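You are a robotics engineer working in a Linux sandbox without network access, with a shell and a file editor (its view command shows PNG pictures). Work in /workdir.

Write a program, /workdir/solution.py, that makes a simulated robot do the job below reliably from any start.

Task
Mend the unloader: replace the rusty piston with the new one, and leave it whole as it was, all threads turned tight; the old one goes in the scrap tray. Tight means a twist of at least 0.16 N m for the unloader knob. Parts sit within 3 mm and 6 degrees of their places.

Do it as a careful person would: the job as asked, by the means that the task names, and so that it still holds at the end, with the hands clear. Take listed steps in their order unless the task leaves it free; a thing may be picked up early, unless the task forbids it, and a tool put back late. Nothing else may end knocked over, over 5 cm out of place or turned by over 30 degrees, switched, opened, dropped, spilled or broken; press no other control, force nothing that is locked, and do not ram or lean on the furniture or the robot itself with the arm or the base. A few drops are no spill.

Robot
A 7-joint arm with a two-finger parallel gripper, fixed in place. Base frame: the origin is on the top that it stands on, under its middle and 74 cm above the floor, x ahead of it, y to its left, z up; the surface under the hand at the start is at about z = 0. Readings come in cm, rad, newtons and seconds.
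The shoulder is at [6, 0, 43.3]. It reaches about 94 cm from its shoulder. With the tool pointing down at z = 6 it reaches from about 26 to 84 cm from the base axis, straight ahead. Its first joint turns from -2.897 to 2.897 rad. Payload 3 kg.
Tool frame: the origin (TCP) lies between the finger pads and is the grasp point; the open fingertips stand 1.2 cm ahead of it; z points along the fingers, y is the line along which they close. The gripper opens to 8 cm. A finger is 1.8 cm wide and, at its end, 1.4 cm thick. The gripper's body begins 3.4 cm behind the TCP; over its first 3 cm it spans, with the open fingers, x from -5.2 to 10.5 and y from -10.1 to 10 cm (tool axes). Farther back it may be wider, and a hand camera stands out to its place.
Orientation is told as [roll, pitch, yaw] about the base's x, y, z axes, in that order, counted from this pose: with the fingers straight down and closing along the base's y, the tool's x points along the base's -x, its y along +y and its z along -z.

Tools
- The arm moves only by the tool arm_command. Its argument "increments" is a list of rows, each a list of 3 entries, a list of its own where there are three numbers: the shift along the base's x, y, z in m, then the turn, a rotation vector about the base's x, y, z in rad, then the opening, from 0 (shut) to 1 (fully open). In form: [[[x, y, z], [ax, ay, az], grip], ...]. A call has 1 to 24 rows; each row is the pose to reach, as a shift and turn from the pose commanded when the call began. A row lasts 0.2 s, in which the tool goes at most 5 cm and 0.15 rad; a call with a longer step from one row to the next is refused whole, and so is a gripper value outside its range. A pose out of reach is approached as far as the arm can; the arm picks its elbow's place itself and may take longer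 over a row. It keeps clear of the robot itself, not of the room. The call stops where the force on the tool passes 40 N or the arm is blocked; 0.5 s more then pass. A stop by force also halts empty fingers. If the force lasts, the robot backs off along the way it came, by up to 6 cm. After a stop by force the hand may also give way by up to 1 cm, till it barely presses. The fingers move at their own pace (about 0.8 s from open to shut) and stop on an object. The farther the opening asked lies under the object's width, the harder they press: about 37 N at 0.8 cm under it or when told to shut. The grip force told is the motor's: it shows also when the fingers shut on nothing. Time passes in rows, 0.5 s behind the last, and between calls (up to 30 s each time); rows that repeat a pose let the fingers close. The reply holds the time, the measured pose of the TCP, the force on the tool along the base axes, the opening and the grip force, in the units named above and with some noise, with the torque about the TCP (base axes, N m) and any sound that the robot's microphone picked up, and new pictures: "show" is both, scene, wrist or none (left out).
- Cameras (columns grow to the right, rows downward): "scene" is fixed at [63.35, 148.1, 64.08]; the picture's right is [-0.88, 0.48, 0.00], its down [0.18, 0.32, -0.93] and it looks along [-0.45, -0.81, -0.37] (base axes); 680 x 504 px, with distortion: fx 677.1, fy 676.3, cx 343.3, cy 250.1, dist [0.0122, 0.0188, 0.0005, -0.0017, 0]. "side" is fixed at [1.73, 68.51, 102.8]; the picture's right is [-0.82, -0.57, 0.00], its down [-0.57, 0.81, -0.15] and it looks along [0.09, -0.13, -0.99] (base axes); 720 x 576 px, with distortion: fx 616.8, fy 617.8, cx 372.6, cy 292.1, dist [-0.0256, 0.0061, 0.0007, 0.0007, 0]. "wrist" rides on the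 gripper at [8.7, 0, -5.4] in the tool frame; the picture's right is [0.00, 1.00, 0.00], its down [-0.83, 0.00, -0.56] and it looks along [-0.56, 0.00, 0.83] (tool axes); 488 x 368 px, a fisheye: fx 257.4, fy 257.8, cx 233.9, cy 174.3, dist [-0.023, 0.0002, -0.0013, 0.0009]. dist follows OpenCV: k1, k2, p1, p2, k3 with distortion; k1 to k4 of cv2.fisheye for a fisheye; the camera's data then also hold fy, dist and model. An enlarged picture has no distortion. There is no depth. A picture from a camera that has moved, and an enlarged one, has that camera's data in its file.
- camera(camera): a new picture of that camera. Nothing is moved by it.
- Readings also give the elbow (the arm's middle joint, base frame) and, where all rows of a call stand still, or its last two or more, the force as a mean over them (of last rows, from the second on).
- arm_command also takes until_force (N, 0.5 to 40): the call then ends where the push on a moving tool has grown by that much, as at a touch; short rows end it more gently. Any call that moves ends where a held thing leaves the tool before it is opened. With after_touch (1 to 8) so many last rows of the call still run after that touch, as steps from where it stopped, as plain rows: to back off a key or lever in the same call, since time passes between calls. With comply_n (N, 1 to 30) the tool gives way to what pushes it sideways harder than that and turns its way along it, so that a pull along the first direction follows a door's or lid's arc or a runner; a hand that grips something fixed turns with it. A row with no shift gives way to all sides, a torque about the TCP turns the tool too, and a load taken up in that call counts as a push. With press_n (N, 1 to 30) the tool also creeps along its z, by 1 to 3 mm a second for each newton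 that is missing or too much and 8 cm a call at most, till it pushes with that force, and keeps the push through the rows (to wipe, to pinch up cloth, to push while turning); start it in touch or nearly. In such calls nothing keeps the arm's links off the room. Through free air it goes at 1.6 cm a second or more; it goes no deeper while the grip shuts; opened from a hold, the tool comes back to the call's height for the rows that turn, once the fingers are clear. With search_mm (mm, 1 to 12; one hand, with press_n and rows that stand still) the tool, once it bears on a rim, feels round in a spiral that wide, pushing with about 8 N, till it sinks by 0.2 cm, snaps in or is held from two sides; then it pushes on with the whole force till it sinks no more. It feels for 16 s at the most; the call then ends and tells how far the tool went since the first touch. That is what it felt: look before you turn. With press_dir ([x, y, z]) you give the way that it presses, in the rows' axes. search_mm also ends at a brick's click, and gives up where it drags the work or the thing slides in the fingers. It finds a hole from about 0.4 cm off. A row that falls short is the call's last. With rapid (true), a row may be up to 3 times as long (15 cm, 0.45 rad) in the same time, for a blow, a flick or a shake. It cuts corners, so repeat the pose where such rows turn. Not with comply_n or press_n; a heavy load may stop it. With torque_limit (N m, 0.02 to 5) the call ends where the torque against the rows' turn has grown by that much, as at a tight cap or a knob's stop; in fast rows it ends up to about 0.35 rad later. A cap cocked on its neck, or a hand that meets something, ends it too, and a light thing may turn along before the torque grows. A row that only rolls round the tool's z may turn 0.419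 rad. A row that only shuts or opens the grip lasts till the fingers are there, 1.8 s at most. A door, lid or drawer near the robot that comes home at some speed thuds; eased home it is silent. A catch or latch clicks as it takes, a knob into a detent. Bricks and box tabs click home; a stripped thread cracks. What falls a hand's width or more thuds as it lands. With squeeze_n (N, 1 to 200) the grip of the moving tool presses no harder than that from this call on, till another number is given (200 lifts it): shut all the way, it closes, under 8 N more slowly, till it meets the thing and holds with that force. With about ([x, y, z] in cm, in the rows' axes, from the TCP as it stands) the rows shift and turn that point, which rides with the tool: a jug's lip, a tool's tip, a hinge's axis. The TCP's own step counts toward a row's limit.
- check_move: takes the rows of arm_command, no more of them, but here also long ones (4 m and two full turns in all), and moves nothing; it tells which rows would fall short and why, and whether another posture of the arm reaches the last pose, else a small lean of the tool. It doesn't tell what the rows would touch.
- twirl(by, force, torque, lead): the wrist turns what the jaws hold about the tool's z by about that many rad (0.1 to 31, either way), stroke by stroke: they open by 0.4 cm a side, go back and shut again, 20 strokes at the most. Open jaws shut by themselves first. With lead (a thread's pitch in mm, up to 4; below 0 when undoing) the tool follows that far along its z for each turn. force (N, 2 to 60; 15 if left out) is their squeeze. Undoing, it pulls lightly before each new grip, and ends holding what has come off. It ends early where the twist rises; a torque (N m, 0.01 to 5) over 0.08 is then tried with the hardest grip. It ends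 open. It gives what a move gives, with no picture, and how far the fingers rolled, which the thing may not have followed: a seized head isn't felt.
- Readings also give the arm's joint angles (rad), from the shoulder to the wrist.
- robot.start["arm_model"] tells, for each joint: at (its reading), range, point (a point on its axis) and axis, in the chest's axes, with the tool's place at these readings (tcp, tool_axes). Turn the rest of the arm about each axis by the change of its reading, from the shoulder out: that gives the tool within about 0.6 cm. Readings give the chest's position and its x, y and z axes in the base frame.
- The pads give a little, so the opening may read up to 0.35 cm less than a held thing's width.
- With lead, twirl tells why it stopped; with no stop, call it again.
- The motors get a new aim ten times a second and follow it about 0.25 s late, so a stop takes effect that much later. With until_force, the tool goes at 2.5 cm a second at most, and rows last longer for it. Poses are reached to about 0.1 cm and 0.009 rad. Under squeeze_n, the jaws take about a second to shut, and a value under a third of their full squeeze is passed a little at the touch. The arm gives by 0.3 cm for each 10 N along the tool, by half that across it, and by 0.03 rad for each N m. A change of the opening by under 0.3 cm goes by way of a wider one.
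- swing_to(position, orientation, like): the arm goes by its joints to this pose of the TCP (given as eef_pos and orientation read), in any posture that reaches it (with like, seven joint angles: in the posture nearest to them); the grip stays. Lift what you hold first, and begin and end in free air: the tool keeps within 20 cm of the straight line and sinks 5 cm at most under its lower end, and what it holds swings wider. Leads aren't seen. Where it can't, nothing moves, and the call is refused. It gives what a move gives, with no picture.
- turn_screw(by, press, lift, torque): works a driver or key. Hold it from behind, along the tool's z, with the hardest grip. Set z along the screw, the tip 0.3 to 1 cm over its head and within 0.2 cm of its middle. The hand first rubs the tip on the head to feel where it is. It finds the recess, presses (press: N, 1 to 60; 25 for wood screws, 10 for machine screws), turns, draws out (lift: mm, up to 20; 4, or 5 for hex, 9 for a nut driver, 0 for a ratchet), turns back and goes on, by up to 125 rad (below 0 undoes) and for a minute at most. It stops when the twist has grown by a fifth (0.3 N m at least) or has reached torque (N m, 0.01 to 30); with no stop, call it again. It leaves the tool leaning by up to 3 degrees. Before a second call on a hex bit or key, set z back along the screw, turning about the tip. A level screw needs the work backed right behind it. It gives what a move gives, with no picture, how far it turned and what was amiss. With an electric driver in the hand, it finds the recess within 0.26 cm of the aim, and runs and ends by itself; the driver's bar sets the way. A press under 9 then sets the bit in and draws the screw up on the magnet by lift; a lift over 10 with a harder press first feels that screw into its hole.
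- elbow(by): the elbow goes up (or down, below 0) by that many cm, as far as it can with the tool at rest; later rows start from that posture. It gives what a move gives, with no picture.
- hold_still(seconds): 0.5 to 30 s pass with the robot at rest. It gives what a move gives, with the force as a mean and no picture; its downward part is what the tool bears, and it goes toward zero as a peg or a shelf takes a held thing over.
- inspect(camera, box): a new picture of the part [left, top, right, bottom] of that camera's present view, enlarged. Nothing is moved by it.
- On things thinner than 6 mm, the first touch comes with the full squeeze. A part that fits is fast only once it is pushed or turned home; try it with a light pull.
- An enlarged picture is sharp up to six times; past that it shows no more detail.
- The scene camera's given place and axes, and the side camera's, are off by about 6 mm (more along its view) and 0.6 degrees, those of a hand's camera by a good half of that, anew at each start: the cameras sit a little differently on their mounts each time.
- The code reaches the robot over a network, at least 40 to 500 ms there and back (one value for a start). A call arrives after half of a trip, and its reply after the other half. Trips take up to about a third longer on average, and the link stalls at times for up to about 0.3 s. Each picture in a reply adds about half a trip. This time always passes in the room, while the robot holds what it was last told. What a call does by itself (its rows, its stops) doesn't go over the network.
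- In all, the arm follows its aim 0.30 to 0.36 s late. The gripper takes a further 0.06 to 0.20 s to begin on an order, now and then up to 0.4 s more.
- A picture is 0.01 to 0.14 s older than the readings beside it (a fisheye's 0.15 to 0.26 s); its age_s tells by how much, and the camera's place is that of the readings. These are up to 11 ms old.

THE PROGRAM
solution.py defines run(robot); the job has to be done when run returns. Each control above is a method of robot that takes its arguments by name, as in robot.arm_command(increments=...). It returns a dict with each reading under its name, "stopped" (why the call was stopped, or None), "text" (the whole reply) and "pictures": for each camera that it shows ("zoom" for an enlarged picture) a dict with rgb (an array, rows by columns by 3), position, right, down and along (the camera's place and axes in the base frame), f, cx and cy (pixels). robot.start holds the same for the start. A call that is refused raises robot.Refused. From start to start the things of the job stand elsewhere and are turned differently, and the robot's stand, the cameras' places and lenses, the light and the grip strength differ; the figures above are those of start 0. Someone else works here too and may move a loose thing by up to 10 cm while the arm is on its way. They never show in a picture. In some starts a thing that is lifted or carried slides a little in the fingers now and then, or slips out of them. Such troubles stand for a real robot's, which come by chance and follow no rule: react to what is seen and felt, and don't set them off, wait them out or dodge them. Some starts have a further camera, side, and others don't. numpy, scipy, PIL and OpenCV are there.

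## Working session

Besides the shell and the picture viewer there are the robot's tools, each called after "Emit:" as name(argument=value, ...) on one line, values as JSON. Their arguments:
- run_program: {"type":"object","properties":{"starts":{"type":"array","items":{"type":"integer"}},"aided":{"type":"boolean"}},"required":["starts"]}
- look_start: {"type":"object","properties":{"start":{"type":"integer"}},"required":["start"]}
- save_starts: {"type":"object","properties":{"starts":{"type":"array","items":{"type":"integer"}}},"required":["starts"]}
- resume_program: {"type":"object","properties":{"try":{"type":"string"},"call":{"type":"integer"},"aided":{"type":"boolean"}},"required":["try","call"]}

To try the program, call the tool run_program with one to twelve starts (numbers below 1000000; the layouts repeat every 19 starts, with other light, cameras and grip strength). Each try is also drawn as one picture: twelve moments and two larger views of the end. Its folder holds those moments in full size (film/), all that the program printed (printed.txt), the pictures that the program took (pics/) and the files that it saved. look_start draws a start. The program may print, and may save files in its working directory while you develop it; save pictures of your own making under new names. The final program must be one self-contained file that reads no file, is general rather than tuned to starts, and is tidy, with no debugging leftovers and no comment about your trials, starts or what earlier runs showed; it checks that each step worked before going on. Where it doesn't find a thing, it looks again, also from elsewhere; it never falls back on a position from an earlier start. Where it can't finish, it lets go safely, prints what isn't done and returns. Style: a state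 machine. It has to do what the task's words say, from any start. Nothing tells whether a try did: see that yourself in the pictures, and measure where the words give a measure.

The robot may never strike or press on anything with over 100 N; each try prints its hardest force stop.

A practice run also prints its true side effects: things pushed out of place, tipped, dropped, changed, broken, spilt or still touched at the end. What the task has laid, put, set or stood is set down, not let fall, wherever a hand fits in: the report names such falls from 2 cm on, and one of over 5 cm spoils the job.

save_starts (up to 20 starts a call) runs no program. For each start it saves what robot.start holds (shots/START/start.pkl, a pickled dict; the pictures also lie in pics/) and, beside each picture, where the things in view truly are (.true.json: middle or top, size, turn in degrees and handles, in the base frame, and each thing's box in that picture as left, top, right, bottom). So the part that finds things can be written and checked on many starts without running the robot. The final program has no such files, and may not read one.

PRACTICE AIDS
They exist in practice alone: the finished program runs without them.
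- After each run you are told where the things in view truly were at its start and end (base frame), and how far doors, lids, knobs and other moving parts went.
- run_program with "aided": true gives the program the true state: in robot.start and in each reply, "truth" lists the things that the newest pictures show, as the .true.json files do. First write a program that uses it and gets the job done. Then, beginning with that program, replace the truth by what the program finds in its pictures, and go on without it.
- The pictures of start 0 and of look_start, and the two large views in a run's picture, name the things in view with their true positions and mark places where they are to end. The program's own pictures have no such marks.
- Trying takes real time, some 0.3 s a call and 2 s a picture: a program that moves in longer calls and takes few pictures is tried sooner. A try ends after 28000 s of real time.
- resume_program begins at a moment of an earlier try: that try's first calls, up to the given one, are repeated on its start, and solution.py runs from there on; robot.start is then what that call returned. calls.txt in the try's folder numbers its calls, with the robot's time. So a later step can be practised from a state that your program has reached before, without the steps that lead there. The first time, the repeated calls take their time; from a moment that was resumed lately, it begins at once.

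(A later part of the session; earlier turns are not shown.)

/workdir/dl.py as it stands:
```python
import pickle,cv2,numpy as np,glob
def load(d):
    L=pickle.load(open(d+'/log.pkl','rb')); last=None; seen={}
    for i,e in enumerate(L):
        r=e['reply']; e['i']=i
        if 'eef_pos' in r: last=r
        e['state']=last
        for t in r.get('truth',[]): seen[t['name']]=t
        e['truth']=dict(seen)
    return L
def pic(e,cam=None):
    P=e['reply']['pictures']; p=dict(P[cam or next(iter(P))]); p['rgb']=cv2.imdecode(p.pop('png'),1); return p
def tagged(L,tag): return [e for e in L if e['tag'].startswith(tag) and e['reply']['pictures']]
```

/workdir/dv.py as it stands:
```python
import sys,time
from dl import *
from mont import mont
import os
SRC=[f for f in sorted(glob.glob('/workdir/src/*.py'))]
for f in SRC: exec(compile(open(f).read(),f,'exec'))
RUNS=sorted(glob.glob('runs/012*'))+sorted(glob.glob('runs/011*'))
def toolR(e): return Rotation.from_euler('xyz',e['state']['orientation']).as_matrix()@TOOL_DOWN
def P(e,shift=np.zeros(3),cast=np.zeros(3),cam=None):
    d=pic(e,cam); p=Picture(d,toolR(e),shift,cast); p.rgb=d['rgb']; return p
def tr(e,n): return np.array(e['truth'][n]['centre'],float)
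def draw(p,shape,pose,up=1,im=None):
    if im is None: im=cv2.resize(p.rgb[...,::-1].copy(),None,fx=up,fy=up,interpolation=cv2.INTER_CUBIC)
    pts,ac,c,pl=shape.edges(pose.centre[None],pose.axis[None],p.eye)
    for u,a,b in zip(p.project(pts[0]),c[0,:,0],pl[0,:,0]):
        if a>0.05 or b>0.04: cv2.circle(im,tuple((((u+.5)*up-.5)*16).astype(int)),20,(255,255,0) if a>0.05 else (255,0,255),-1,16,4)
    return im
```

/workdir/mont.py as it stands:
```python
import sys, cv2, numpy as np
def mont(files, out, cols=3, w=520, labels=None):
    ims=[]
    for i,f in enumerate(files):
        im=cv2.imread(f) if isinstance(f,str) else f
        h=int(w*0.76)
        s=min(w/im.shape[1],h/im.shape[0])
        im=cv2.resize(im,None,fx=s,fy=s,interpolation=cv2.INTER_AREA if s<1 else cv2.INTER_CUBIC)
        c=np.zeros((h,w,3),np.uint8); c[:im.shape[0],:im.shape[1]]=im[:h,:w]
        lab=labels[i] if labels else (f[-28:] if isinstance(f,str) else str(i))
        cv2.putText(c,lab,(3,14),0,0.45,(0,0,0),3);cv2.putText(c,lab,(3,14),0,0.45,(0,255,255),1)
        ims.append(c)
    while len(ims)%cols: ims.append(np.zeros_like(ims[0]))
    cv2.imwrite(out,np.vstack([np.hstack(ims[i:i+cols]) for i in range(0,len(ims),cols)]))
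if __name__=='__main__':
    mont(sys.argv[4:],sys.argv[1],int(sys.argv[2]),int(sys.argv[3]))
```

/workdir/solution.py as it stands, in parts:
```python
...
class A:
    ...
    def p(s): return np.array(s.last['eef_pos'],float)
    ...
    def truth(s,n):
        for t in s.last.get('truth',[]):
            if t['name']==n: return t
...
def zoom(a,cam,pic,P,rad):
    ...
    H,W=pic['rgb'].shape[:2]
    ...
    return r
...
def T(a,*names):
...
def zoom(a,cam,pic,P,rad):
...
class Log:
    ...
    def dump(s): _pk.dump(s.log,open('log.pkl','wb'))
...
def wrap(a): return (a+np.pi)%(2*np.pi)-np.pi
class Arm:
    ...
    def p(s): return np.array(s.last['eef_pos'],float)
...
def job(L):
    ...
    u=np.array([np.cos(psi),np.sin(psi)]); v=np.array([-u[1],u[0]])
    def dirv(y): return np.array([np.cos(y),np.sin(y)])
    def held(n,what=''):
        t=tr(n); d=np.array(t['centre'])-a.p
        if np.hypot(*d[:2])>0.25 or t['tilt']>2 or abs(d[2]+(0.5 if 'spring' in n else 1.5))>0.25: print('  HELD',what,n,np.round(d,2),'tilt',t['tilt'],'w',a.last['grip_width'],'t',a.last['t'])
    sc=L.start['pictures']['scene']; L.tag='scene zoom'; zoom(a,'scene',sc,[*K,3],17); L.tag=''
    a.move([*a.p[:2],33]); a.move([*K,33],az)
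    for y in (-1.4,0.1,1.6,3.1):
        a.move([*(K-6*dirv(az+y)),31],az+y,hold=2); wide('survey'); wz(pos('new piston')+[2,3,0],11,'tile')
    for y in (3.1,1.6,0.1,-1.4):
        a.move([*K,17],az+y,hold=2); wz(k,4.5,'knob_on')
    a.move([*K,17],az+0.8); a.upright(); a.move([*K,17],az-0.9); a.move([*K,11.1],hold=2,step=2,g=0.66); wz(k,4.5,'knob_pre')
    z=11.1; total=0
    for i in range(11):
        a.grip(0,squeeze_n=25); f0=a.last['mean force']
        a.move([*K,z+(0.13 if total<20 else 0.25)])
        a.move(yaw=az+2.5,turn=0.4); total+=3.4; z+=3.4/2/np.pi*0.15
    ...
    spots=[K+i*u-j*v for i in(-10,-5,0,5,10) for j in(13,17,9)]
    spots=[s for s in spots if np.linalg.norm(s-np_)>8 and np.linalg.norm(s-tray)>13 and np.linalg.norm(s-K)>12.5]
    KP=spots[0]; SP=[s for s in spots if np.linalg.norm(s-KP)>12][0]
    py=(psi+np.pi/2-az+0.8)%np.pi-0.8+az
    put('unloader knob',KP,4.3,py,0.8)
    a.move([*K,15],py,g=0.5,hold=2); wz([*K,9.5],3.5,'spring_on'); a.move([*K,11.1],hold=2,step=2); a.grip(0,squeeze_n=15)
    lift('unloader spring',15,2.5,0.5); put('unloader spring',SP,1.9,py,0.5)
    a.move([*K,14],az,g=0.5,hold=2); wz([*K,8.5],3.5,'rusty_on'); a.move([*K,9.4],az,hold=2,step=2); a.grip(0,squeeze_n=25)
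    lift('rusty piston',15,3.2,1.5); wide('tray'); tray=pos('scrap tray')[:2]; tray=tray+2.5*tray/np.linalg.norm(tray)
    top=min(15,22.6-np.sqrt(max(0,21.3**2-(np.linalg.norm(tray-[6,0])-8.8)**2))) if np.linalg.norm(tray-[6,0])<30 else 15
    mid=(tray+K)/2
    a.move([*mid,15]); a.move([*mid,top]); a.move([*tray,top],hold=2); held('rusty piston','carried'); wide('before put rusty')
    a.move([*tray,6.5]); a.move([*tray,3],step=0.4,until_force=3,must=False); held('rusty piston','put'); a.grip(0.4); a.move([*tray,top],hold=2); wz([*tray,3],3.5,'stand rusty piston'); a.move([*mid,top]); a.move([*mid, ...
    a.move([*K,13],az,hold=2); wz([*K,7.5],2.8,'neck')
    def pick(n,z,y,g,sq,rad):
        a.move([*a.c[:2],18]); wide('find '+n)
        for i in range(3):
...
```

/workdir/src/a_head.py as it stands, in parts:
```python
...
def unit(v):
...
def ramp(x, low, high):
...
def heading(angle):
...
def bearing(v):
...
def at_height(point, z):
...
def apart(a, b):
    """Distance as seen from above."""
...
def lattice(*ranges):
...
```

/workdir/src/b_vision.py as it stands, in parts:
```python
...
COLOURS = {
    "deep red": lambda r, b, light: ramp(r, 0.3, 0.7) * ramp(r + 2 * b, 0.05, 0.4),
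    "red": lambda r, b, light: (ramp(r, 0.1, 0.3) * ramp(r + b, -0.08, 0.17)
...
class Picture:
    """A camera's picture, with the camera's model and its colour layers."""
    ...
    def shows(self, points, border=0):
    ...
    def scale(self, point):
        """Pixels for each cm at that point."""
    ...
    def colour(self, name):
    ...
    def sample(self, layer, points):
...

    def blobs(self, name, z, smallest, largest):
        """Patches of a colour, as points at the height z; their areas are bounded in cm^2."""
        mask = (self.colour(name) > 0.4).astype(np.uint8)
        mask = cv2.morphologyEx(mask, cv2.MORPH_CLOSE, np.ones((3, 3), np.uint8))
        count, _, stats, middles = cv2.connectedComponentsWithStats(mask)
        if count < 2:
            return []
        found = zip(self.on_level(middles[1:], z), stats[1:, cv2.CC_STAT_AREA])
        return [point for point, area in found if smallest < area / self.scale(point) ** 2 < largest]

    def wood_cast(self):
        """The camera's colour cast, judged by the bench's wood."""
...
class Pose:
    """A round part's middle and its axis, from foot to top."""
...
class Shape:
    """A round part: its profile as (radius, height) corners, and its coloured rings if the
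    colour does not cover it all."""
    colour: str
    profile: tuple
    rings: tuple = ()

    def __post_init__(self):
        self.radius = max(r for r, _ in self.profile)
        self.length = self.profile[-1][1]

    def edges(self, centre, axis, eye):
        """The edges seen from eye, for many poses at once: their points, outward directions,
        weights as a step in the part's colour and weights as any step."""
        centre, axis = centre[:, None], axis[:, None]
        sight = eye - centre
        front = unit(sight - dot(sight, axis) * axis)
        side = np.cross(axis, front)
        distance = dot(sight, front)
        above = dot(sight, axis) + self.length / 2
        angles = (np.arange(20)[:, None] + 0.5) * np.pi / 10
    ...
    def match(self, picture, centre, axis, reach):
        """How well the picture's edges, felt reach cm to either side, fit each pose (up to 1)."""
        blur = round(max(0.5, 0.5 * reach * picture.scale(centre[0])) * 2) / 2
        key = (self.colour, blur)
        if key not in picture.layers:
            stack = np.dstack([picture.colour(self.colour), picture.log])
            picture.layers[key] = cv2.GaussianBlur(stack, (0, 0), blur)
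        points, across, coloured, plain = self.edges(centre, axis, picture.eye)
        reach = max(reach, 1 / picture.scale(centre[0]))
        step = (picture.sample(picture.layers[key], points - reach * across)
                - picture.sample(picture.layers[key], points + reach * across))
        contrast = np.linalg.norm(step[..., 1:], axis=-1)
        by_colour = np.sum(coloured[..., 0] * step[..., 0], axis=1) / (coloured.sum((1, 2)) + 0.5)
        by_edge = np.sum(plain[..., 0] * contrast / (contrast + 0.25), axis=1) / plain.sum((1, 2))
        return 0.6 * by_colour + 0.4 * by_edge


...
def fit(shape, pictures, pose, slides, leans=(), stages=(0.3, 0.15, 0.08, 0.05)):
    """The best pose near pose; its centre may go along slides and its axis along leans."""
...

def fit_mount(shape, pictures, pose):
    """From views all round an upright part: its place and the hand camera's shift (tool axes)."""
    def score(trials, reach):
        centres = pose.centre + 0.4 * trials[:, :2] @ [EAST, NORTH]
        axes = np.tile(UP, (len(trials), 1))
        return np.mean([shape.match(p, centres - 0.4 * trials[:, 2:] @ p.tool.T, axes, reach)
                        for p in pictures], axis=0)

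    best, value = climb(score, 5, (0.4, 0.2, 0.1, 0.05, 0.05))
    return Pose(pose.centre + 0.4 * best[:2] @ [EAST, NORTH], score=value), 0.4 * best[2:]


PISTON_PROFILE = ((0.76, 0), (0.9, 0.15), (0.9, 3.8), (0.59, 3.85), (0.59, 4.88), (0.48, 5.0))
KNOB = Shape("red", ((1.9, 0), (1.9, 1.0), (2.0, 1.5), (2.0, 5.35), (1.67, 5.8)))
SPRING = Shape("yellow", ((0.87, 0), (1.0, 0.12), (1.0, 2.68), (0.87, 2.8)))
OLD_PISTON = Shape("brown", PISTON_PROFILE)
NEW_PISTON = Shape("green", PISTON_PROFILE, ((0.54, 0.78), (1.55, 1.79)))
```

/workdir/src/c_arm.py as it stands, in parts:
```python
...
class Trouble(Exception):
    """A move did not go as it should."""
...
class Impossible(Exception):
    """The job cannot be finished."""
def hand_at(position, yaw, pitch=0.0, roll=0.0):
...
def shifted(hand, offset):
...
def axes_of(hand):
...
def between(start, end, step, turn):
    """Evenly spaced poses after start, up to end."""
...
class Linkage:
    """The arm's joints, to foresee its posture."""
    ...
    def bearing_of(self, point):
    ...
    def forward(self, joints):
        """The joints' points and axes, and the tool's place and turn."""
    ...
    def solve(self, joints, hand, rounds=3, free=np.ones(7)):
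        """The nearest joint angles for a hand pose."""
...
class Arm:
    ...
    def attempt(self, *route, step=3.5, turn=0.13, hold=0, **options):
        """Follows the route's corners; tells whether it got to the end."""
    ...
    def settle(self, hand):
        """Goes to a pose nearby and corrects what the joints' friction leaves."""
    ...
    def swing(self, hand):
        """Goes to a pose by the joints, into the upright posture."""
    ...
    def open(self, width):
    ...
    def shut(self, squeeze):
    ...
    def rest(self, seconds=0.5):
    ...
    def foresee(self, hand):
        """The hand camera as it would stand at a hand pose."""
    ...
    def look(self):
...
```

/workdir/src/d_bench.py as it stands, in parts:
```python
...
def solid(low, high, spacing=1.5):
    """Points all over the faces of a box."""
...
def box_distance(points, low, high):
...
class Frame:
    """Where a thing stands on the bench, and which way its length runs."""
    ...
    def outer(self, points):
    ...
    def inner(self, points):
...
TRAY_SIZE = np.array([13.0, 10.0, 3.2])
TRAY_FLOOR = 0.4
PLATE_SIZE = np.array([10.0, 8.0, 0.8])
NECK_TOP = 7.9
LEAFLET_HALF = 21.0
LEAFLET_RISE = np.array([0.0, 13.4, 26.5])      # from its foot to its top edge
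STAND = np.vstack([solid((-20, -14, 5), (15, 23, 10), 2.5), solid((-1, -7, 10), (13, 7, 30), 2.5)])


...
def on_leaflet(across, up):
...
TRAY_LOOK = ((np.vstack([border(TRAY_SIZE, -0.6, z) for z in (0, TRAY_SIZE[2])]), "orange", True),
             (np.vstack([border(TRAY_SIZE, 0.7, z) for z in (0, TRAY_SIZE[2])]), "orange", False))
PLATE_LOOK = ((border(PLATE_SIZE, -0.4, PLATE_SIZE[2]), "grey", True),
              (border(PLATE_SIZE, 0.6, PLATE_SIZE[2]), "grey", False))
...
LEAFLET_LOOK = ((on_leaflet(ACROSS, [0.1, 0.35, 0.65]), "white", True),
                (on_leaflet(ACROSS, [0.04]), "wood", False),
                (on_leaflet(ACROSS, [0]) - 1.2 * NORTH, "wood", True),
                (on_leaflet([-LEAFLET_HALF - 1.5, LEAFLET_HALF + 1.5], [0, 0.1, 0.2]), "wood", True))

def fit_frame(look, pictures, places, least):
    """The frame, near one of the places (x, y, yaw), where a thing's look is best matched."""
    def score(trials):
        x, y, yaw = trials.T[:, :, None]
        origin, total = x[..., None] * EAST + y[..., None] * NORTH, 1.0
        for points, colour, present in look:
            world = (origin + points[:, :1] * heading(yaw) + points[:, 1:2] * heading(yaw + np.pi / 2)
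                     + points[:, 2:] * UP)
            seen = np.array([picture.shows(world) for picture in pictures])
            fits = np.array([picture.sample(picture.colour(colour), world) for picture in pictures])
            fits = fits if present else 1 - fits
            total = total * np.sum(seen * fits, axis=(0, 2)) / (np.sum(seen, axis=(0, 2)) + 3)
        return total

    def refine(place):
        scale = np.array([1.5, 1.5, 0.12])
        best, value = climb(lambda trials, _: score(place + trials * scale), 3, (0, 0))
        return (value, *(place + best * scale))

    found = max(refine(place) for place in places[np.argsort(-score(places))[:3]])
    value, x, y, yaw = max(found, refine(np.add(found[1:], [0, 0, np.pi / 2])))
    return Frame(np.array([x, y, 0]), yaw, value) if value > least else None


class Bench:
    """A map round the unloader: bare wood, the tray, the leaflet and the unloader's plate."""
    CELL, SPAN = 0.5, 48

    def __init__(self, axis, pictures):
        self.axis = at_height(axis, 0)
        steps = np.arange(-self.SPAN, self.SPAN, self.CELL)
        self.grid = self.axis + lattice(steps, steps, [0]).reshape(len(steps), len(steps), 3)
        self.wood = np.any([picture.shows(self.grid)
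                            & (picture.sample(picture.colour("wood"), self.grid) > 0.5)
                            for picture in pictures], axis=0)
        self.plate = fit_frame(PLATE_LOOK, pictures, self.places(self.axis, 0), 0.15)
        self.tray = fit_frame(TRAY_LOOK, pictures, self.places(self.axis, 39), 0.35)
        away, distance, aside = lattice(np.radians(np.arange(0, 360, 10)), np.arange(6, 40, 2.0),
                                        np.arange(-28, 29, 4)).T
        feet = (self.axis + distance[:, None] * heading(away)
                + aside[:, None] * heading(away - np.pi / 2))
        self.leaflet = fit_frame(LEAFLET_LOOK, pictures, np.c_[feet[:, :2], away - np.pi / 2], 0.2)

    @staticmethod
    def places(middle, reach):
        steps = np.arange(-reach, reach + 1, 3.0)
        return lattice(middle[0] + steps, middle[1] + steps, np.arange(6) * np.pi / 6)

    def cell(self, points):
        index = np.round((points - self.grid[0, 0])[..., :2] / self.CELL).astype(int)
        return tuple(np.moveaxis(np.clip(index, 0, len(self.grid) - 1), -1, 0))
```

View /workdir/v/a.png

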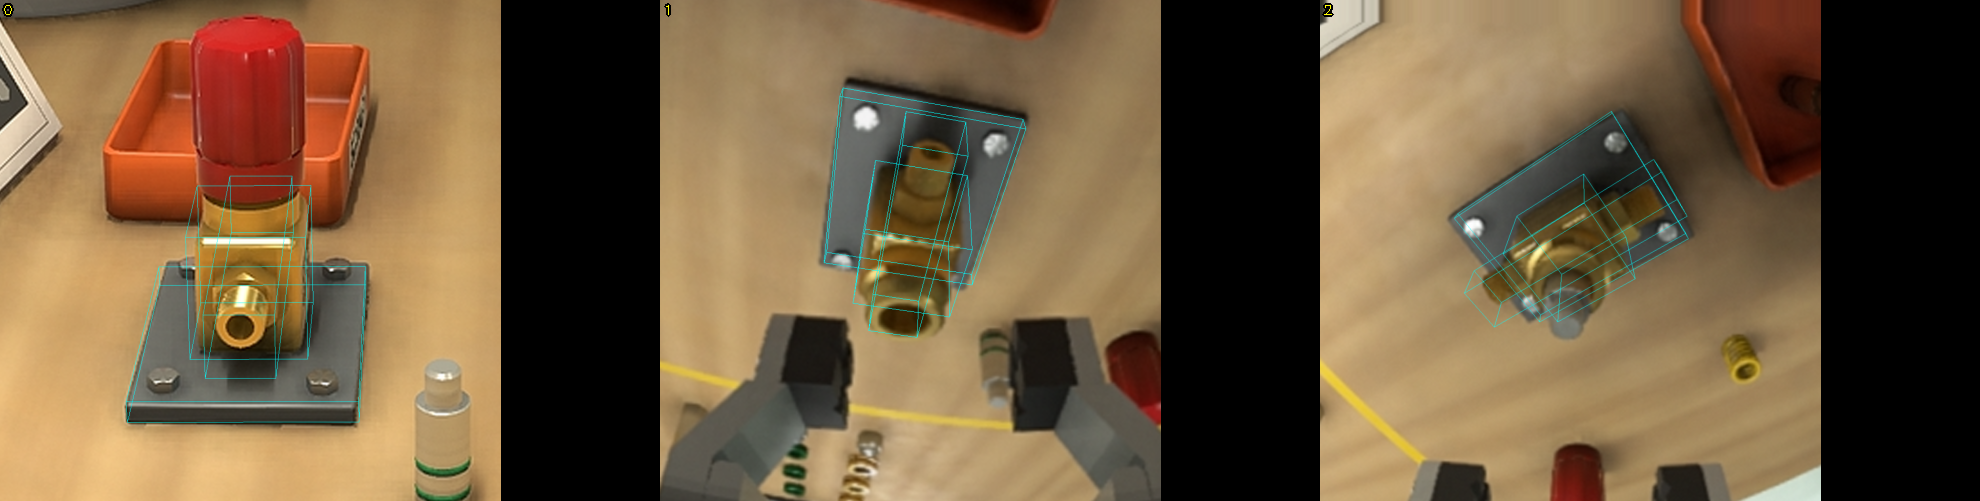

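```bash
cd /workdir; python - <<'E'
s=open('src/d_bench.py').read()
i=s.index('class Bench:')
s=s[:i]+'''def places_round(middle, reach):
    steps = np.arange(-reach, reach + 1, 3.0)
    return lattice(middle[0] + steps, middle[1] + steps, np.arange(6) * np.pi / 6)


class Bench:
    """A map round the unloader: its plate, the tray, the leaflet, bare wood and other things."""
    CELL, SPAN = 0.5, 48

    def __init__(self, axis, pictures):
        self.axis = at_height(axis, 0)
        self.plate = fit_frame(PLATE_LOOK, pictures, places_round(self.axis, 0), 0.15)
        self.tray = fit_frame(TRAY_LOOK, pictures, places_round(self.axis, 39), 0.4)
        away, distance, aside = lattice(np.radians(np.arange(0, 360, 10)), np.arange(6, 40, 2.0),
                                        np.arange(-28, 29, 4)).T
        feet = (self.axis + distance[:, None] * heading(away)
                + aside[:, None] * heading(away - np.pi / 2))
        self.leaflet = fit_frame(LEAFLET_LOOK, pictures, np.c_[feet[:, :2], away - np.pi / 2], 0.2)

        steps = np.arange(-self.SPAN, self.SPAN, self.CELL)
        self.grid = self.axis + lattice(steps, steps, [0]).reshape(len(steps), len(steps), 3)
        self.wood = np.any([picture.shows(self.grid)
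                            & (picture.sample(picture.colour("wood"), self.grid) > 0.5)
                            for picture in pictures], axis=0) & ~self.under_leaflet(self.grid)
        known = self.under_leaflet(self.grid, 3) | (apart(self.grid, self.axis) < 9)
        if self.tray:
            known |= self.in_tray(self.grid, -4)
        self.bulky = ndimage.binary_opening(~self.wood & ~known, np.ones((6, 6)))

    def cell(self, points):
        index = np.round((points - self.grid[0, 0])[..., :2] / self.CELL).astype(int)
        return tuple(np.moveaxis(np.clip(index, 0, len(self.grid) - 1), -1, 0))

    def under_leaflet(self, points, margin=0.0):
        if self.leaflet is None:
            return np.zeros(points.shape[:-1], bool)
        local = self.leaflet.inner(points)
        return (abs(local[..., 0]) < LEAFLET_HALF + margin) & (local[..., 1] > -margin)

    def in_tray(self, points, margin=0.0):
        return np.all(abs(self.tray.inner(points)[..., :2]) < TRAY_SIZE[:2] / 2 - margin, axis=-1)

    def on_plate(self, points, margin=0.0):
        return np.all(abs(self.plate.inner(points)[..., :2]) < PLATE_SIZE[:2] / 2 - margin, axis=-1)

    def in_unloader(self, points):
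        local = self.plate.inner(points)
        return np.any([box_distance(local, *box) < 0.3 for box in UNLOADER], axis=0)

    def level(self, points):
        """The height of what a part rests on at these places."""
        return np.where(self.on_plate(points), PLATE_SIZE[2], self.in_tray(points) * TRAY_FLOOR)

    def room(self, points):
        """How far these places are from anything but bare wood."""
        free = self.wood & ~self.in_tray(self.grid, -0.5) & ~self.on_plate(self.grid, -0.5)
        return self.CELL * ndimage.distance_transform_edt(free)[self.cell(points)]

    def obstacles(self):
        """Points on everything that stays in its place, but for the unloader's neck."""
        walls = solid(TRAY_SIZE * [-0.5, -0.5, 0], TRAY_SIZE * [0.5, 0.5, 1], 0.8)
        walls = self.tray.outer(walls)
        clouds = [STAND, walls[~self.in_tray(walls, 0.1)],
                  self.grid[::4, ::4][self.bulky[::4, ::4]] + 5.5 * UP,
                  self.plate.outer(solid(PLATE_SIZE * [-0.5, -0.5, 0], PLATE_SIZE * [0.5, 0.5, 1], 1)),
                  *(self.plate.outer(solid(*box, 1)) for box in UNLOADER)]
        if self.leaflet:
            board = on_leaflet(np.linspace(-LEAFLET_HALF, LEAFLET_HALF, 22), np.linspace(0, 1, 16))
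            wall = lattice(np.arange(-45, 46, 5), [LEAFLET_RISE[1] + 6], np.arange(5, 70, 5))
            clouds += [self.leaflet.outer(board), self.leaflet.outer(wall)]
        return np.vstack(clouds)


'''
s=s.replace("NECK_TOP = 7.9\n","""NECK_TOP = 7.9
UNLOADER = (((-2.1, -1.9, 0.8), (2.1, 1.9, 5.6)),       # body, ports and neck, in the plate's frame
            ((-5.2, -1.1, 2.4), (5.2, 1.1, 4.7)),
            ((-1.6, -1.6, 5.6), (1.6, 1.6, NECK_TOP)))
""").replace("but for the unloader's neck","").replace("its place, ","its place")
open('src/d_bench.py','w').write(s)

s=open('src/b_vision.py').read()
s=s.replace('''    """A round part: its profile as (radius, height) corners, and its coloured rings if the
    colour does not cover it all."""
    colour: str
    profile: tuple
    rings: tuple = ()
''','''    """A round part: its profile as (radius, height) corners, its coloured rings if the colour
    does not cover it all, and whether its foot is an open mouth."""
    colour: str
    profile: tuple
    rings: tuple = ()
    mouth: bool = False
''')
s=s.replace('''    def edges(self, centre, axis, eye):
''','''    def half_height(self, axis):
        """How far its middle is above what it rests on."""
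        rise = np.minimum(abs(axis[..., 2]), 1)
        return rise * self.length / 2 + np.sqrt(1 - rise ** 2) * self.radius

    def skin(self, pose):
        """Points all over it."""
        first = unit(np.cross(pose.axis, [0.6, 0.7, 0.01]))
        angle, along = lattice(np.arange(10) * np.pi / 5, np.linspace(-0.5, 0.5, 5)).T[:, :, None]
        radial = np.cos(angle) * first + np.sin(angle) * np.cross(pose.axis, first)
        return pose.centre + self.radius * radial + self.length * along * pose.axis

    def edges(self, centre, axis, eye):
''')
s=s.replace('''        return 0.6 * by_colour + 0.4 * by_edge
''','''        total = 0.6 * by_colour + 0.4 * by_edge
        if self.mouth:
            ends = centre[:, None] + axis[:, None] * np.array([[-0.5], [0.5]]) * self.length
            facing = dot(unit(picture.eye - ends), axis[:, None])[..., 0] * [-1, 1]
            painted = picture.sample(picture.layers[key], ends)[..., 0]
            total -= 0.2 * np.sum(ramp(facing, 0.1, 0.4) * abs(painted - [0, 1]), axis=1)
        return total
''')
s=s.replace('''def fit_mount(''','''def fit_any(shape, pictures, centres, axes, tries=4):
    """The best pose of all, from a heap of guesses; only several views let it leave their level."""
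    scores = np.mean([np.concatenate([shape.match(p, centres[i:i + 500], axes[i:i + 500], 0.3)
                                      for i in range(0, len(axes), 500)]) for p in pictures], axis=0)
    found = []
    for _ in range(tries):
        best = np.argmax(scores)
        pose = Pose(centres[best], axes[best])
        if len(pictures) > 1:
            first = unit(np.cross(pose.axis, [0.6, 0.7, 0.01]))
            leans = 0.25 * np.array([first, np.cross(pose.axis, first)])
            found.append(fit(shape, pictures, pose, 0.4 * np.eye(3), leans))
        else:
            leans = [0.25 * np.cross(UP, pose.axis)]
            found.append(fit(shape, pictures, pose, [0.4 * EAST, 0.4 * NORTH], leans, (0.3, 0.15)))
        scores[(np.linalg.norm(centres - pose.centre, axis=1) < 1.5) & (axes @ pose.axis > 0.8)] = -1
    return max(found, key=lambda pose: pose.score)


def fit_mount(''')
s=s.replace("(1.67, 5.8)))","(1.67, 5.8)), mouth=True)")
open('src/b_vision.py','w').write(s)
E
cat > src/e_plan.py <<'E'
# ---------------------------------------------------------------- parts, grasps and routes

@dataclass(eq=False)
class Part:
    name: str
    shape: Shape
    patch: tuple            # colour, least and most area of the patch that gives it away
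    grip: float             # height of the grasp above its foot
    squeeze: float
    seat: float             # height of its foot in the unloader
    entry: float            # height of what it has to clear on its way in
    pose: Pose = None       # None while it is in the hand or lost
    last_seen: np.ndarray = None

    def standing(self, foot):
        return Pose(foot + self.shape.length / 2 * UP)

    @property
    def safe_tilt(self):
        """Let go with less tilt than this, it rights itself."""
        return 0.45 * np.arctan(2 * self.shape.radius / self.shape.length)


@dataclass
class Hold:
    """A part's middle and axis in the tool's frame."""
    part: Part
    centre: np.ndarray
    axis: np.ndarray

    @classmethod
    def of(cls, part, pose, hand):
        axes = axes_of(hand)
        return cls(part, (pose.centre - hand[:3]) @ axes, pose.axis @ axes)

    def pose(self, hand):
        axes = axes_of(hand)
        return Pose(hand[:3] + axes @ self.centre, axes @ self.axis)

    @property
    def endwise(self):
        return abs(self.axis[1]) > 0.7

    @property
    def width(self):
        return self.part.shape.length if self.endwise else 2 * self.part.shape.radius

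    @property
    def opening(self):
        return min(8.0, self.width + 2.2)

    def resting(self, spot, yaw, pitch):
        """The hand pose that rests the part on a spot."""
        pose = self.pose(hand_at((0, 0, 0), yaw, pitch))
        return hand_at(spot + self.part.shape.half_height(pose.axis) * UP - pose.centre, yaw, pitch)

    def pitch_for(self, tilt, level):
        """The pitch that comes nearest to a tilt of the part with the hand off the bench,
        and what is then missing."""
        lean = np.arctan2(-self.axis[0], -self.axis[2])
        wanted = 0.0 if self.endwise else wrap(tilt - lean)
        for pitch in np.linspace(np.clip(wanted, -1.2, 1.2), 0, 40):
            if headroom(self.resting(level * UP, 0, pitch), level) > 0:
                break
        return pitch, np.pi / 2 - abs(tilt) if self.endwise else abs(wanted - pitch)

    def can_stand(self):
        return self.pitch_for(0.0, 0.0)[1] < self.part.safe_tilt


# The hand in the tool's frame, on the side of positive y: boxes, and balls as (x, y, z, radius).
HAND_BOXES = (((-2.6, -1, -10), (2.6, 10.3, -3.4)), ((-5.4, -1, -7.3), (-2.6, 2.5, -3.3)),
              ((2.6, -1, -8.6), (8.0, 0.6, -5.5)))
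HAND_BALLS = np.array([[8.7, 0, -5.4, 1.9], [0, 0, -13, 5.5], [0, 0, -20, 6.5]])
HAND_CORNERS = np.array([[-0.9, 0, 1.2, 0.12], [0.9, 0, 1.2, 0.12], [-5.3, 0, -3.3, 0.4],
                         [8.7, 0, -5.4, 2.3], [0, 0, -13, 6.5]])


def headroom(hand, level=0.0):
    """How far the hand could sink before it comes too near the level."""
    return np.min(hand[2] + HAND_CORNERS[:, :3] @ axes_of(hand)[2] - HAND_CORNERS[:, 3]) - level


class Planner:
    """Chooses hand poses and routes that keep the arm clear of what is on the bench."""

    def __init__(self, arm, bench, parts):
        self.arm, self.linkage, self.bench, self.parts = arm, arm.linkage, bench, parts

    def cloud(self, without=None):
        return np.vstack([self.bench.obstacles()] + [part.shape.skin(part.pose) for part in self.parts
                                                     if part.pose and part is not without])

    def clearance(self, hand, cloud, opening, hold=None, joints=None):
        """The least distance of the hand, its load and the forearm from the cloud."""
        axes = axes_of(hand)
        near = cloud[np.linalg.norm(cloud - hand[:3], axis=1) < 30]
        local = (np.vstack([near, hand[:3] - 30 * UP]) - hand[:3]) @ axes
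        half = opening / 2
        fingers = (((-0.9, half, -0.8), (0.9, half + 1.4, 1.2)),
                   ((-1.0, half, -3.4), (1.0, half + 2.6, -0.8)))
        folded = np.c_[local[:, 0], abs(local[:, 1]), local[:, 2]]
        gaps = [box_distance(folded, *box).min() for box in HAND_BOXES + fingers]
        gaps += [np.linalg.norm(local - ball[:3], axis=1).min() - ball[3] for ball in HAND_BALLS]
        if hold:
            along = dot(local - hold.centre, hold.axis)
            aside = np.linalg.norm(local - hold.centre - along * hold.axis, axis=1)
            size = np.array([hold.part.shape.radius, hold.part.shape.length / 2])
            gaps.append(box_distance(np.c_[aside, along], -size, size).min())
        if joints is not None:
            points = self.linkage.forward(joints)[0]
            gaps += [np.linalg.norm(cloud - point, axis=1).min() - 8
                     for point in np.linspace(points[3], points[4], 5)]
        return min(gaps)

    def merit(self, hand, cloud, opening, hold=None, enough=2.5):
        """How good a pose is: its clearance up to enough, less for strain and for turning."""
        joints = self.linkage.upright(hand)
        slack = self.linkage.slack(joints, hand)
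        if slack < 0:
            return -20.0
        gap = self.clearance(hand, cloud, opening, hold, joints)
        return (min(gap, enough) + 3 * min(gap - 0.3, 0) + 2 * min(slack - 0.2, 0)
                - 0.1 * abs(hand[5] - self.arm.aim[5]))

    def grasps(self, part, pose):
        """Hand poses that could take hold of a part."""
        shape, axis = part.shape, pose.axis
        if abs(axis[2]) > 0.85:
            upper = axis * np.sign(axis[2])
            point = pose.centre + (part.grip - shape.length / 2) * upper
            for yaw in [*self.linkage.yaws(point), *self.linkage.yaws(point, self.arm.aim[5])]:
                ahead, left, up = Frame(point, yaw).axes @ upper
                for extra in (0,) if axis[2] > 0 else (-0.5, 0.75):
                    yield hand_at(point, yaw, np.arctan2(ahead, up) + extra, -np.arcsin(left))
            return
        level = max(0.0, pose.centre[2] - shape.half_height(axis) - 0.1, self.bench.level(pose.centre))
        for quarter in range(4):
            point = pose.centre + (quarter % 2 == 0) * (part.grip - 0.3 - shape.length / 2) * axis
            for yaw in self.linkage.yaws(point, bearing(axis) + quarter * np.pi / 2):
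                for pitch in np.linspace(-0.56, 0.88, 19):
                    hand = hand_at(point, yaw, pitch)
                    lift = max(-headroom(hand, level), 0.3 * (shape.radius - 1))
                    for more in (0, 0.4):
                        if lift + more < 0.85 + 0.4 * (shape.radius - 1):
                            yield shifted(hand, (lift + more) * UP)

    def best_grasp(self, part, pose, to_stand):
        """The best grasp and its merit; to_stand favours one from which the part can be stood up."""
        cloud = self.cloud(without=part)
        options = [(-20.0, None)]
        for hand in self.grasps(part, pose):
            hold = Hold.of(part, pose, hand)
            merit = self.merit(hand, cloud, hold.opening, enough=2.5 if pose.tilt < 0.5 else 1.0)
            if pose.tilt > 0.5:
                missing = hold.pitch_for(0.0, 0.0)[1]
                if to_stand and missing < part.safe_tilt:
                    merit += 1.5 - 2 * missing
                else:
                    merit -= 0.3 * abs(hand[4]) + 0.3 * hold.endwise
                merit -= 0.5 * (hand[2] - pose.centre[2])
            options.append((merit, hand))
        return max(options, key=lambda option: option[0])

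    def spots(self):
        """Places on bare wood for putting a part down, the best first."""
        bench = self.bench
        spots = bench.grid[::4, ::4].reshape(-1, 3)
        distance, reach = apart(spots, bench.axis), apart(spots, self.linkage.shoulder)
        room = bench.room(spots)
        for part in self.parts:
            if part.pose and apart(part.pose.centre, bench.axis) > 3:
                room = np.minimum(room, apart(spots, part.pose.centre) - 3.5)
        merit = np.minimum(room, 8) - 0.25 * distance
        merit[(room < 3.5) | (distance < 11) | (reach < 33) | (reach > 72)] = -np.inf
        chosen = []
        while len(chosen) < 10 and np.isfinite(merit.max()):
            chosen.append(spots[np.argmax(merit)])
            merit[apart(spots, chosen[-1]) < 5] = -np.inf
        return chosen

    def put_downs(self, hold, spots, level, upright):
        """Hand poses that set a held part on the spots, as (merit, pose), the best first."""
        tilts = (0.0,) if upright else (np.pi / 2, -np.pi / 2)
        pitch = min((hold.pitch_for(tilt, level) for tilt in tilts), key=lambda p: p[1] + 0.1 * abs(p[0]))[0]
        cloud, options = self.cloud(), []
        for rank, spot in enumerate(spots):
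            for yaw in self.linkage.yaws(spot):
                hand = hold.resting(at_height(spot, level), yaw, pitch)
                options.append((self.merit(hand, cloud, hold.opening, hold) - 0.1 * rank, hand))
        return sorted(options, key=lambda option: -option[0])

    def viewpoints(self, point, count, heights, aside=0.0):
        """Hand poses, far apart in yaw, from which the camera has a free sight of a point."""
        cloud, options = self.cloud(), []
        screens = cloud[np.linalg.norm(cloud - point, axis=1) > 3]
        for yaw in self.linkage.yaws(point):
            for z in heights:
                hand = hand_at(at_height(point - aside * heading(yaw), z), yaw)
                sight = np.linspace(point, hand[:3] + axes_of(hand) @ HAND_BALLS[0, :3], 12)
                free = np.linalg.norm(screens[:, None] - sight, axis=-1).min()
                merit = self.merit(hand, cloud, 8.0)
                if merit > 1:
                    options.append((merit + 2 * min(free, 1.5) - 0.1 * z, hand))
                    break
        chosen = []
        while options and len(chosen) < count:
            chosen.append(max(options, key=lambda option: option[0])[1])
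            options = [option for option in options if abs(option[1][5] - chosen[-1][5]) > 0.9]
        return sorted(chosen, key=lambda hand: abs(hand[5] - self.arm.aim[5]))

    def route(self, goal, hold=None):
        """Corners of a way to the goal: up, across and down, no higher than it has to be."""
        start, cloud = self.arm.aim, self.cloud()
        opening = self.arm.width

        def gap(hand, joints=None):
            low = hold.part.shape.skin(hold.pose(hand))[:, 2].min() if hold else np.inf
            return min(self.clearance(hand, cloud, opening, hold, joints), headroom(hand), low)

        needed = min(1.8, gap(start) - 0.1, gap(goal) - 0.1)
        best = (-np.inf, None)
        for top in np.arange(max(start[2], goal[2]), 38, 2.5):
            for leave, arrive in ((0, 1), (0, 0.5), (0.5, 1), (0, 0.25), (0.75, 1)):
                corners = [start + (goal - start) * share for share in (leave, arrive)]
                for corner in corners:
                    corner[2] = top
                corners, least, joints = [start, *corners, goal], np.inf, self.arm.joints
                for hand in (h for a, b in zip(corners, corners[1:]) for h in between(a, b, 2, 0.25)):
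                    joints = self.linkage.solve(joints, hand, 2)
                    reached = self.linkage.slack(joints, hand) > -0.05
                    least = min(least, gap(hand, joints) if reached else -np.inf)
                    if least < min(needed, best[0]) or not reached:
                        break
                corners = [b for a, b in zip(corners, corners[1:]) if abs(b - a).max() > 1e-6]
                if least >= needed:
                    return corners or [goal]
                best = max(best, (least, corners), key=lambda option: option[0])
        if best[0] < min(needed, 0.3):
            raise Trouble("no free way there")
        return best[1]


E
cat > src/f_job.py <<'E'
# ---------------------------------------------------------------- the job

PITCH = 0.15            # of the knob's thread
THREAD = 0.6            # how far the knob goes down on it
TIGHT = 0.33            # the twist to end with, in N m
STROKE = (-0.7, 2.4)    # the wrist's turn in one stroke, beyond the arm's bearing
HOVER = 5.5             # height of the hand over a grasp while it looks at the part
SURE = 0.4              # score from which a fit counts as the part


class Job:
    """The state machine: each state is a method that returns the next one, or None at the end."""

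    def __init__(self, robot):
        self.robot, self.arm = robot, Arm(robot)
        self.knob = Part("knob", KNOB, ("deep red", 3, 45), 4.3, 25, 6.8 + THREAD, 12.0)
        self.spring = Part("spring", SPRING, ("yellow", 1.2, 12), 1.9, 15, 9.2, 10.4)
        self.old = Part("rusty piston", OLD_PISTON, ("brown", 1.2, 14), 4.0, 25, 5.4, NECK_TOP)
        self.new = Part("new piston", NEW_PISTON, ("green", 0.02, 1.5), 4.0, 25, 5.4, NECK_TOP)
        self.parts = (self.knob, self.spring, self.old, self.new)
        self.steps = [(self.new, "bench"), (self.knob, "bench"), (self.spring, "bench"),
                      (self.old, "tray"), (self.new, "unloader"), (self.spring, "unloader"),
                      (self.knob, "unloader")]
        self.axis = self.bench = self.planner = self.hold = self.seen_in_hand = None
        self.screwed_on, self.tight, self.tries = True, False, 0

    @property
    def part(self):
        return self.steps[0][0]

    @property
    def goal(self):
        return self.steps[0][1]

    def run(self):
        state, troubles = self.find_unloader, 0
        try:
            while state:
                try:
                    state = state()
                except Trouble as trouble:
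                    print(f"{state.__name__}: {trouble}")
                    troubles += 1
                    if troubles > 12 or self.planner is None:
                        raise Impossible(str(trouble)) from trouble
                    state = self.recover
        except Impossible as reason:
            self.give_up(reason)

    # ---- states: getting to know the bench

    def find_unloader(self):
        """Finds the red knob in the first pictures, else by looking round, and goes over it."""
        arm = self.arm
        arm.cast = Picture(arm.first_view).wood_cast()
        arm.open(8.0)
        pictures = [Picture(data) for data in self.robot.start["pictures"].values()]
        home = at_height(arm.aim, 34)
        reach, towards = apart(home, arm.linkage.shoulder), arm.linkage.bearing_of(home)
        for turn in (0, 0.4, -0.4, 0.8, -0.8, None):
            guesses = [pose for picture in pictures for pose in self.knobs_in(picture)]
            for guess in sorted(guesses, key=lambda pose: -pose.score)[:2]:
                self.fly(at_height(guess.centre, 33))
                seen = [pose for pose in self.knobs_in(arm.look()) if apart(pose.centre, guess.centre) < 12]
                if seen:
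                    self.knob.pose = max(seen, key=lambda pose: pose.score)
                    return self.survey
            if turn is not None:
                self.fly(at_height(arm.linkage.shoulder + reach * heading(towards + turn), 34))
                pictures = [arm.look(), Picture(self.robot.camera(camera="scene")["pictures"]["scene"])]
        raise Impossible("the unloader was not found")

    def survey(self):
        """Maps the bench from above, then measures the unloader's axis and the camera's mount."""
        arm, knob = self.arm, self.knob
        yaws = arm.linkage.yaws(knob.pose.centre)[::6]
        wide, close = [], []
        for yaw in yaws:
            arm.swing(hand_at(at_height(knob.pose.centre, 30), yaw))
            arm.rest()
            wide.append(arm.look())
        knob.pose = fit(KNOB, wide, knob.pose, [EAST, NORTH], stages=(0.6, 0.3))
        if knob.pose.score < SURE:
            raise Impossible("what was taken for the unloader is none")
        for yaw in yaws[::-1]:
            arm.go(hand_at(at_height(knob.pose.centre, 17.5), yaw), hold=2)
            close.append(arm.zoom(knob.pose.centre, 4.5))
        knob.pose, arm.shift = fit_mount(KNOB, close, knob.pose)
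        for picture in wide:
            picture.eye = picture.eye + picture.tool @ arm.shift
        self.axis = at_height(knob.pose.centre, 0)
        self.bench = Bench(self.axis, wide)
        for turn in (-1.0, 1.0, 2.5):
            if self.bench.tray is None or self.bench.plate is None:
                self.fly(self.axis + 33 * UP + 10 * heading(arm.linkage.bearing_of(self.axis) + 2 * turn))
                wide.append(arm.look())
                self.bench = Bench(self.axis, wide)
        if self.bench.tray is None or self.bench.plate is None:
            raise Impossible("the scrap tray or the unloader's plate was not found")
        for part in (self.spring, self.old):
            part.pose = part.standing(self.axis + part.seat * UP)
        self.new.last_seen = self.axis
        self.planner = Planner(arm, self.bench, self.parts)
        return self.locate

    # ---- states: one step, which takes one part to its goal

    def locate(self):
        """Sees where the step's part is now, and from that decides what is to do."""
        part = self.part
        self.tries += 1
        if self.tries > 9:
            raise Impossible(f"the {part.name} would not go to the {self.goal}")
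        if not (part.pose and self.confirm(part)):
            self.search(part)
        if self.place_of(part) == self.goal and (part.pose.tilt < 0.15 or self.goal == "tray"):
            print(f"the {part.name} is at the {self.goal}")
            self.steps.pop(0)
            self.tries = 0
            return self.locate if self.steps else self.tighten
        if part is self.knob and self.screwed_on:
            return self.unscrew
        return self.pick_up

    def unscrew(self):
        """Turns the knob off stroke by stroke, always with a slight pull, till it lifts."""
        arm, knob = self.arm, self.knob
        low, high = arm.linkage.bearing_of(self.axis) + np.array(STROKE)
        foot = knob.pose.centre[2] - KNOB.length / 2
        for _ in range(13):
            hand = hand_at(self.axis + (foot + knob.grip) * UP, low)
            arm.open(5.4)
            arm.go(np.r_[arm.aim[:5], low], turn=0.4)
            arm.settle(hand)
            arm.shut(knob.squeeze)
            self.check_width(2 * KNOB.radius)
            near_end = foot > knob.seat - 0.15
            arm.go(shifted(arm.aim, (0.25 if near_end else 0.13) * UP))
            arm.go(np.r_[arm.aim[:5], high], turn=0.4)
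            foot = min(foot + PITCH * (high - low) / (2 * np.pi), knob.seat)
            knob.pose = knob.standing(self.axis + foot * UP)
            hand[2], hand[5] = foot + knob.grip, high
            if near_end and arm.attempt(shifted(hand, 1.2 * UP), step=0.3, until_force=5):
                self.screwed_on = False
                self.take(Hold.of(knob, knob.pose, hand))
                return self.lift
        raise Impossible("the knob does not come off")

    def pick_up(self):
        """Grasps the part, if it is still where it was seen."""
        arm, part = self.arm, self.part
        _, hand = self.planner.best_grasp(part, part.pose, self.goal != "tray")
        if hand is None:
            raise Impossible(f"the {part.name} is out of reach")
        hold = Hold.of(part, part.pose, hand)
        arm.open(hold.opening)
        self.travel(shifted(hand, HOVER * UP))
        arm.settle(shifted(hand, HOVER * UP))
        arm.go(shifted(hand, 0.0 * UP), step=0.5, until_force=6)
        arm.settle(hand)
        seen = fit(part.shape, [self.zoom_on(part, part.pose)], part.pose, [0.2 * EAST, 0.2 * NORTH])
        if seen.score < 0.6 * SURE or apart(seen.centre, part.pose.centre) > 0.45:
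            raise Trouble(f"the {part.name} is not between the fingers")
        hold = Hold.of(part, part.pose, arm.hand)
        hold.centre[1] = 0
        arm.shut(part.squeeze)
        self.check_width(hold.width)
        self.take(hold)
        return self.lift

    def lift(self):
        """Draws the part straight out of, or off, what it rests on."""
        arm, hold = self.arm, self.hold
        pose = hold.pose(arm.aim)
        foot = pose.centre[2] - hold.part.shape.half_height(pose.axis)
        rise = hold.part.entry + 1.5 - foot if apart(pose.centre, self.axis) < 1.5 else 2.0
        arm.go(shifted(arm.aim, max(rise, 1.0) * UP), step=0.5, until_force=8)
        return self.carry

    def carry(self):
        if self.goal == "tray":
            return self.put_in_tray
        straight = abs(np.arctan2(self.hold.axis[0], -self.hold.axis[2])) < 0.3 and not self.hold.endwise
        return self.insert if self.goal == "unloader" and straight else self.put_on_bench

    def put_on_bench(self):
        """Stands the part on bare wood; if this grasp can't, lays it where the next one can."""
        planner, hold = self.planner, self.hold
        upright = hold.can_stand()
        spots = planner.spots()
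        while spots:
            options = planner.put_downs(hold, spots[:5], 0.0, upright)
            if not upright:
                options = [(merit + planner.best_grasp(hold.part, hold.pose(hand), True)[0], hand)
                           for merit, hand in options[:36:3]]
            hand = max(options, key=lambda option: option[0])[1]
            spot = at_height(hold.pose(hand).centre, 0)
            self.travel(shifted(hand, 3.0 * UP))
            if self.is_bare(spot):
                self.set_down(spot, hand[5], 0.0, upright)
                return self.locate
            spots = [other for other in spots if apart(other, spot) > 1]
        raise Impossible("there is no room on the bench")

    def put_in_tray(self):
        """Sets the part on the tray's floor, after a fresh look at the tray."""
        bench, hold = self.bench, self.hold
        upright = hold.can_stand() and abs(hold.pitch_for(0.0, 0.0)[0]) < 0.3
        for _ in range(4):
            spots = bench.tray.outer(lattice([-3.2, 0, 3.2] if upright else [-2, 0, 2], [0], [0]))
            spots = sorted(spots, key=lambda spot: apart(spot, self.axis))
            hand = self.planner.put_downs(hold, spots, TRAY_FLOOR, upright)[0][1]
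            spot = at_height(hold.pose(hand).centre, TRAY_FLOOR)
            self.travel(shifted(hand, 4.0 * UP))
            tray = self.see_tray()
            if tray is None:
                self.seek_tray()
                continue
            bench.tray = tray
            if bench.in_tray(spot, 2.4 if upright else 3.8):
                self.set_down(spot, hand[5], TRAY_FLOOR, upright)
                return self.locate
        raise Trouble("the tray is not where it was seen")

    def insert(self):
        """Lowers the part along the unloader's axis; if it stops on a rim, feels for the way in."""
        arm, part = self.arm, self.hold.part
        low, high = arm.linkage.bearing_of(self.axis) + np.array(STROKE)
        yaw = np.clip(arm.aim[5], low, high)
        seat, clear = self.axis + part.seat * UP, (part.entry - part.seat + 0.8) * UP

        def seated():
            return self.hold.resting(seat, yaw, self.hold.pitch_for(0.0, 0.0)[0])

        self.travel(shifted(seated(), clear + UP))
        for _ in range(3):
            self.review_hold()
            arm.settle(shifted(seated(), clear))
            arm.attempt(shifted(seated(), -0.8 * UP), step=0.4, until_force=4)
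            if arm.hand[2] > seated()[2] + 0.4:
                arm.attempt(arm.aim, hold=5, press_n=9, search_mm=4)
                arm.aim = arm.hand
            if arm.hand[2] < seated()[2] + 0.4:
                self.let_go(part.standing(seat))
                return self.locate
            arm.go(shifted(arm.aim, (seated()[2] - arm.aim[2]) * UP + clear + UP), step=0.5)
        print(f"the {part.name} does not go in from this grasp")
        return self.put_on_bench

    # ---- states: the end

    def tighten(self):
        """Runs the knob down with a light grip, then turns it tight by the felt twist."""
        arm, knob = self.arm, self.knob
        low, high = arm.linkage.bearing_of(self.axis) + np.array(STROKE)
        foot = knob.pose.centre[2] - KNOB.length / 2
        self.screwed_on = True

        def take_hold(yaw, squeeze):
            arm.open(5.4)
            arm.go(np.r_[arm.aim[:5], yaw], turn=0.4)
            arm.settle(hand_at(self.axis + (foot + knob.grip) * UP, yaw))
            arm.shut(squeeze)
            self.check_width(2 * KNOB.radius)

        for _ in range(13):
            take_hold(high, 8)
            arm.go(shifted(arm.aim, -0.1 * UP))
            if not arm.attempt(np.r_[arm.aim[:5], low], turn=0.3, torque_limit=0.1):
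                break
            foot = max(foot - PITCH * (high - low) / (2 * np.pi), knob.seat - THREAD)
        take_hold(low + 2.0, knob.squeeze)
        arm.rest()
        slack, twist = arm.reply["torque"][2], 0.0
        while twist < TIGHT and arm.aim[5] > low:
            arm.go(arm.aim - [0, 0, 0, 0, 0, np.clip(0.45 * (TIGHT - twist), 0.03, 0.12)], hold=2)
            twist = abs(arm.reply["torque"][2] - slack)
        self.tight = twist >= TIGHT
        print(f"the knob took a twist of {twist:.2f} N m")
        arm.open(6.4)
        arm.go(shifted(arm.aim, HOVER * UP), step=1.5, hold=2)
        return self.check_knob

    def check_knob(self):
        """The knob is done if it is tight and sits as low as it did at first."""
        knob = self.knob
        home = knob.standing(self.axis + (knob.seat - THREAD) * UP)
        knob.pose = fit(KNOB, [self.zoom_on(knob, home)], home, [0.4 * UP])
        proud = knob.pose.centre[2] - home.centre[2]
        if self.tight and proud < 0.2:
            return self.finish
        self.tries += 1
        if self.tries > 3:
            raise Impossible("the knob does not go home")
        if self.tight or proud > THREAD - 0.15:
            self.tight = False
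            self.steps = [(knob, "bench"), (self.spring, "unloader"), (knob, "unloader")]
            return self.locate
        return self.tighten

    def finish(self):
        self.travel(hand_at(at_height(self.axis, 24), self.arm.aim[5]))
        print("done: the new piston is in, the knob is tight and the rusty piston is in the tray")

    def recover(self):
        """Backs off upward, then goes on with the part in the hand or looks for it."""
        arm = self.arm
        if self.hold and not arm.holding:
            self.hold.part.last_seen, self.hold = at_height(arm.hand, 0), None
        if not arm.holding:
            arm.rest(2.0)
            arm.open(min(8.0, max(4.0, arm.width + 1.5)))
        arm.attempt(shifted(arm.aim, HOVER * UP), step=0.5, until_force=15)
        if arm.holding:
            return self.carry
        return self.locate if self.steps else self.check_knob

    def give_up(self, reason):
        """Sets down what is held, takes the hand away and tells what is left."""
        arm = self.arm
        try:
            if arm.holding:
                arm.attempt(shifted(arm.aim, -arm.aim[2] * UP), step=0.5, until_force=3)
            arm.open(min(8.0, arm.width + 2))
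            arm.attempt(hand_at(at_height(arm.aim, max(arm.aim[2], 22)), *arm.aim[:2:-1]), until_force=15)
        except Trouble as trouble:
            print(f"while backing off: {trouble}")
        left = [f"{part.name} to the {goal}" for part, goal in self.steps] + ["tightening the knob"]
        print(f"stopped, as {reason}; not done: {', '.join(left)}")

    # ---- moving

    def fly(self, point):
        """Goes to a point high above everything on the bench."""
        arm = self.arm
        turn = np.clip(arm.aim[5] - arm.linkage.bearing_of(arm.aim), 0.0, 1.6)
        arm.go(hand_at(at_height(arm.aim, max(point[2], arm.aim[2])), arm.aim[5]))
        arm.go(hand_at(point, arm.linkage.bearing_of(point) + turn), hold=2)

    def travel(self, hand):
        self.arm.go(*self.planner.route(hand, self.hold), hold=2)

    def check_width(self, width):
        if abs(self.arm.width - width) > 0.5:
            raise Trouble(f"the fingers closed to {self.arm.width} cm, not to {width:.1f}")

    def take(self, hold):
        self.hold, hold.part.pose, self.arm.holding = hold, None, True
        self.seen_in_hand = self.see_hold()

    def set_down(self, spot, yaw, level, upright):
        """Lowers the held part onto a spot till it touches, and lets go."""
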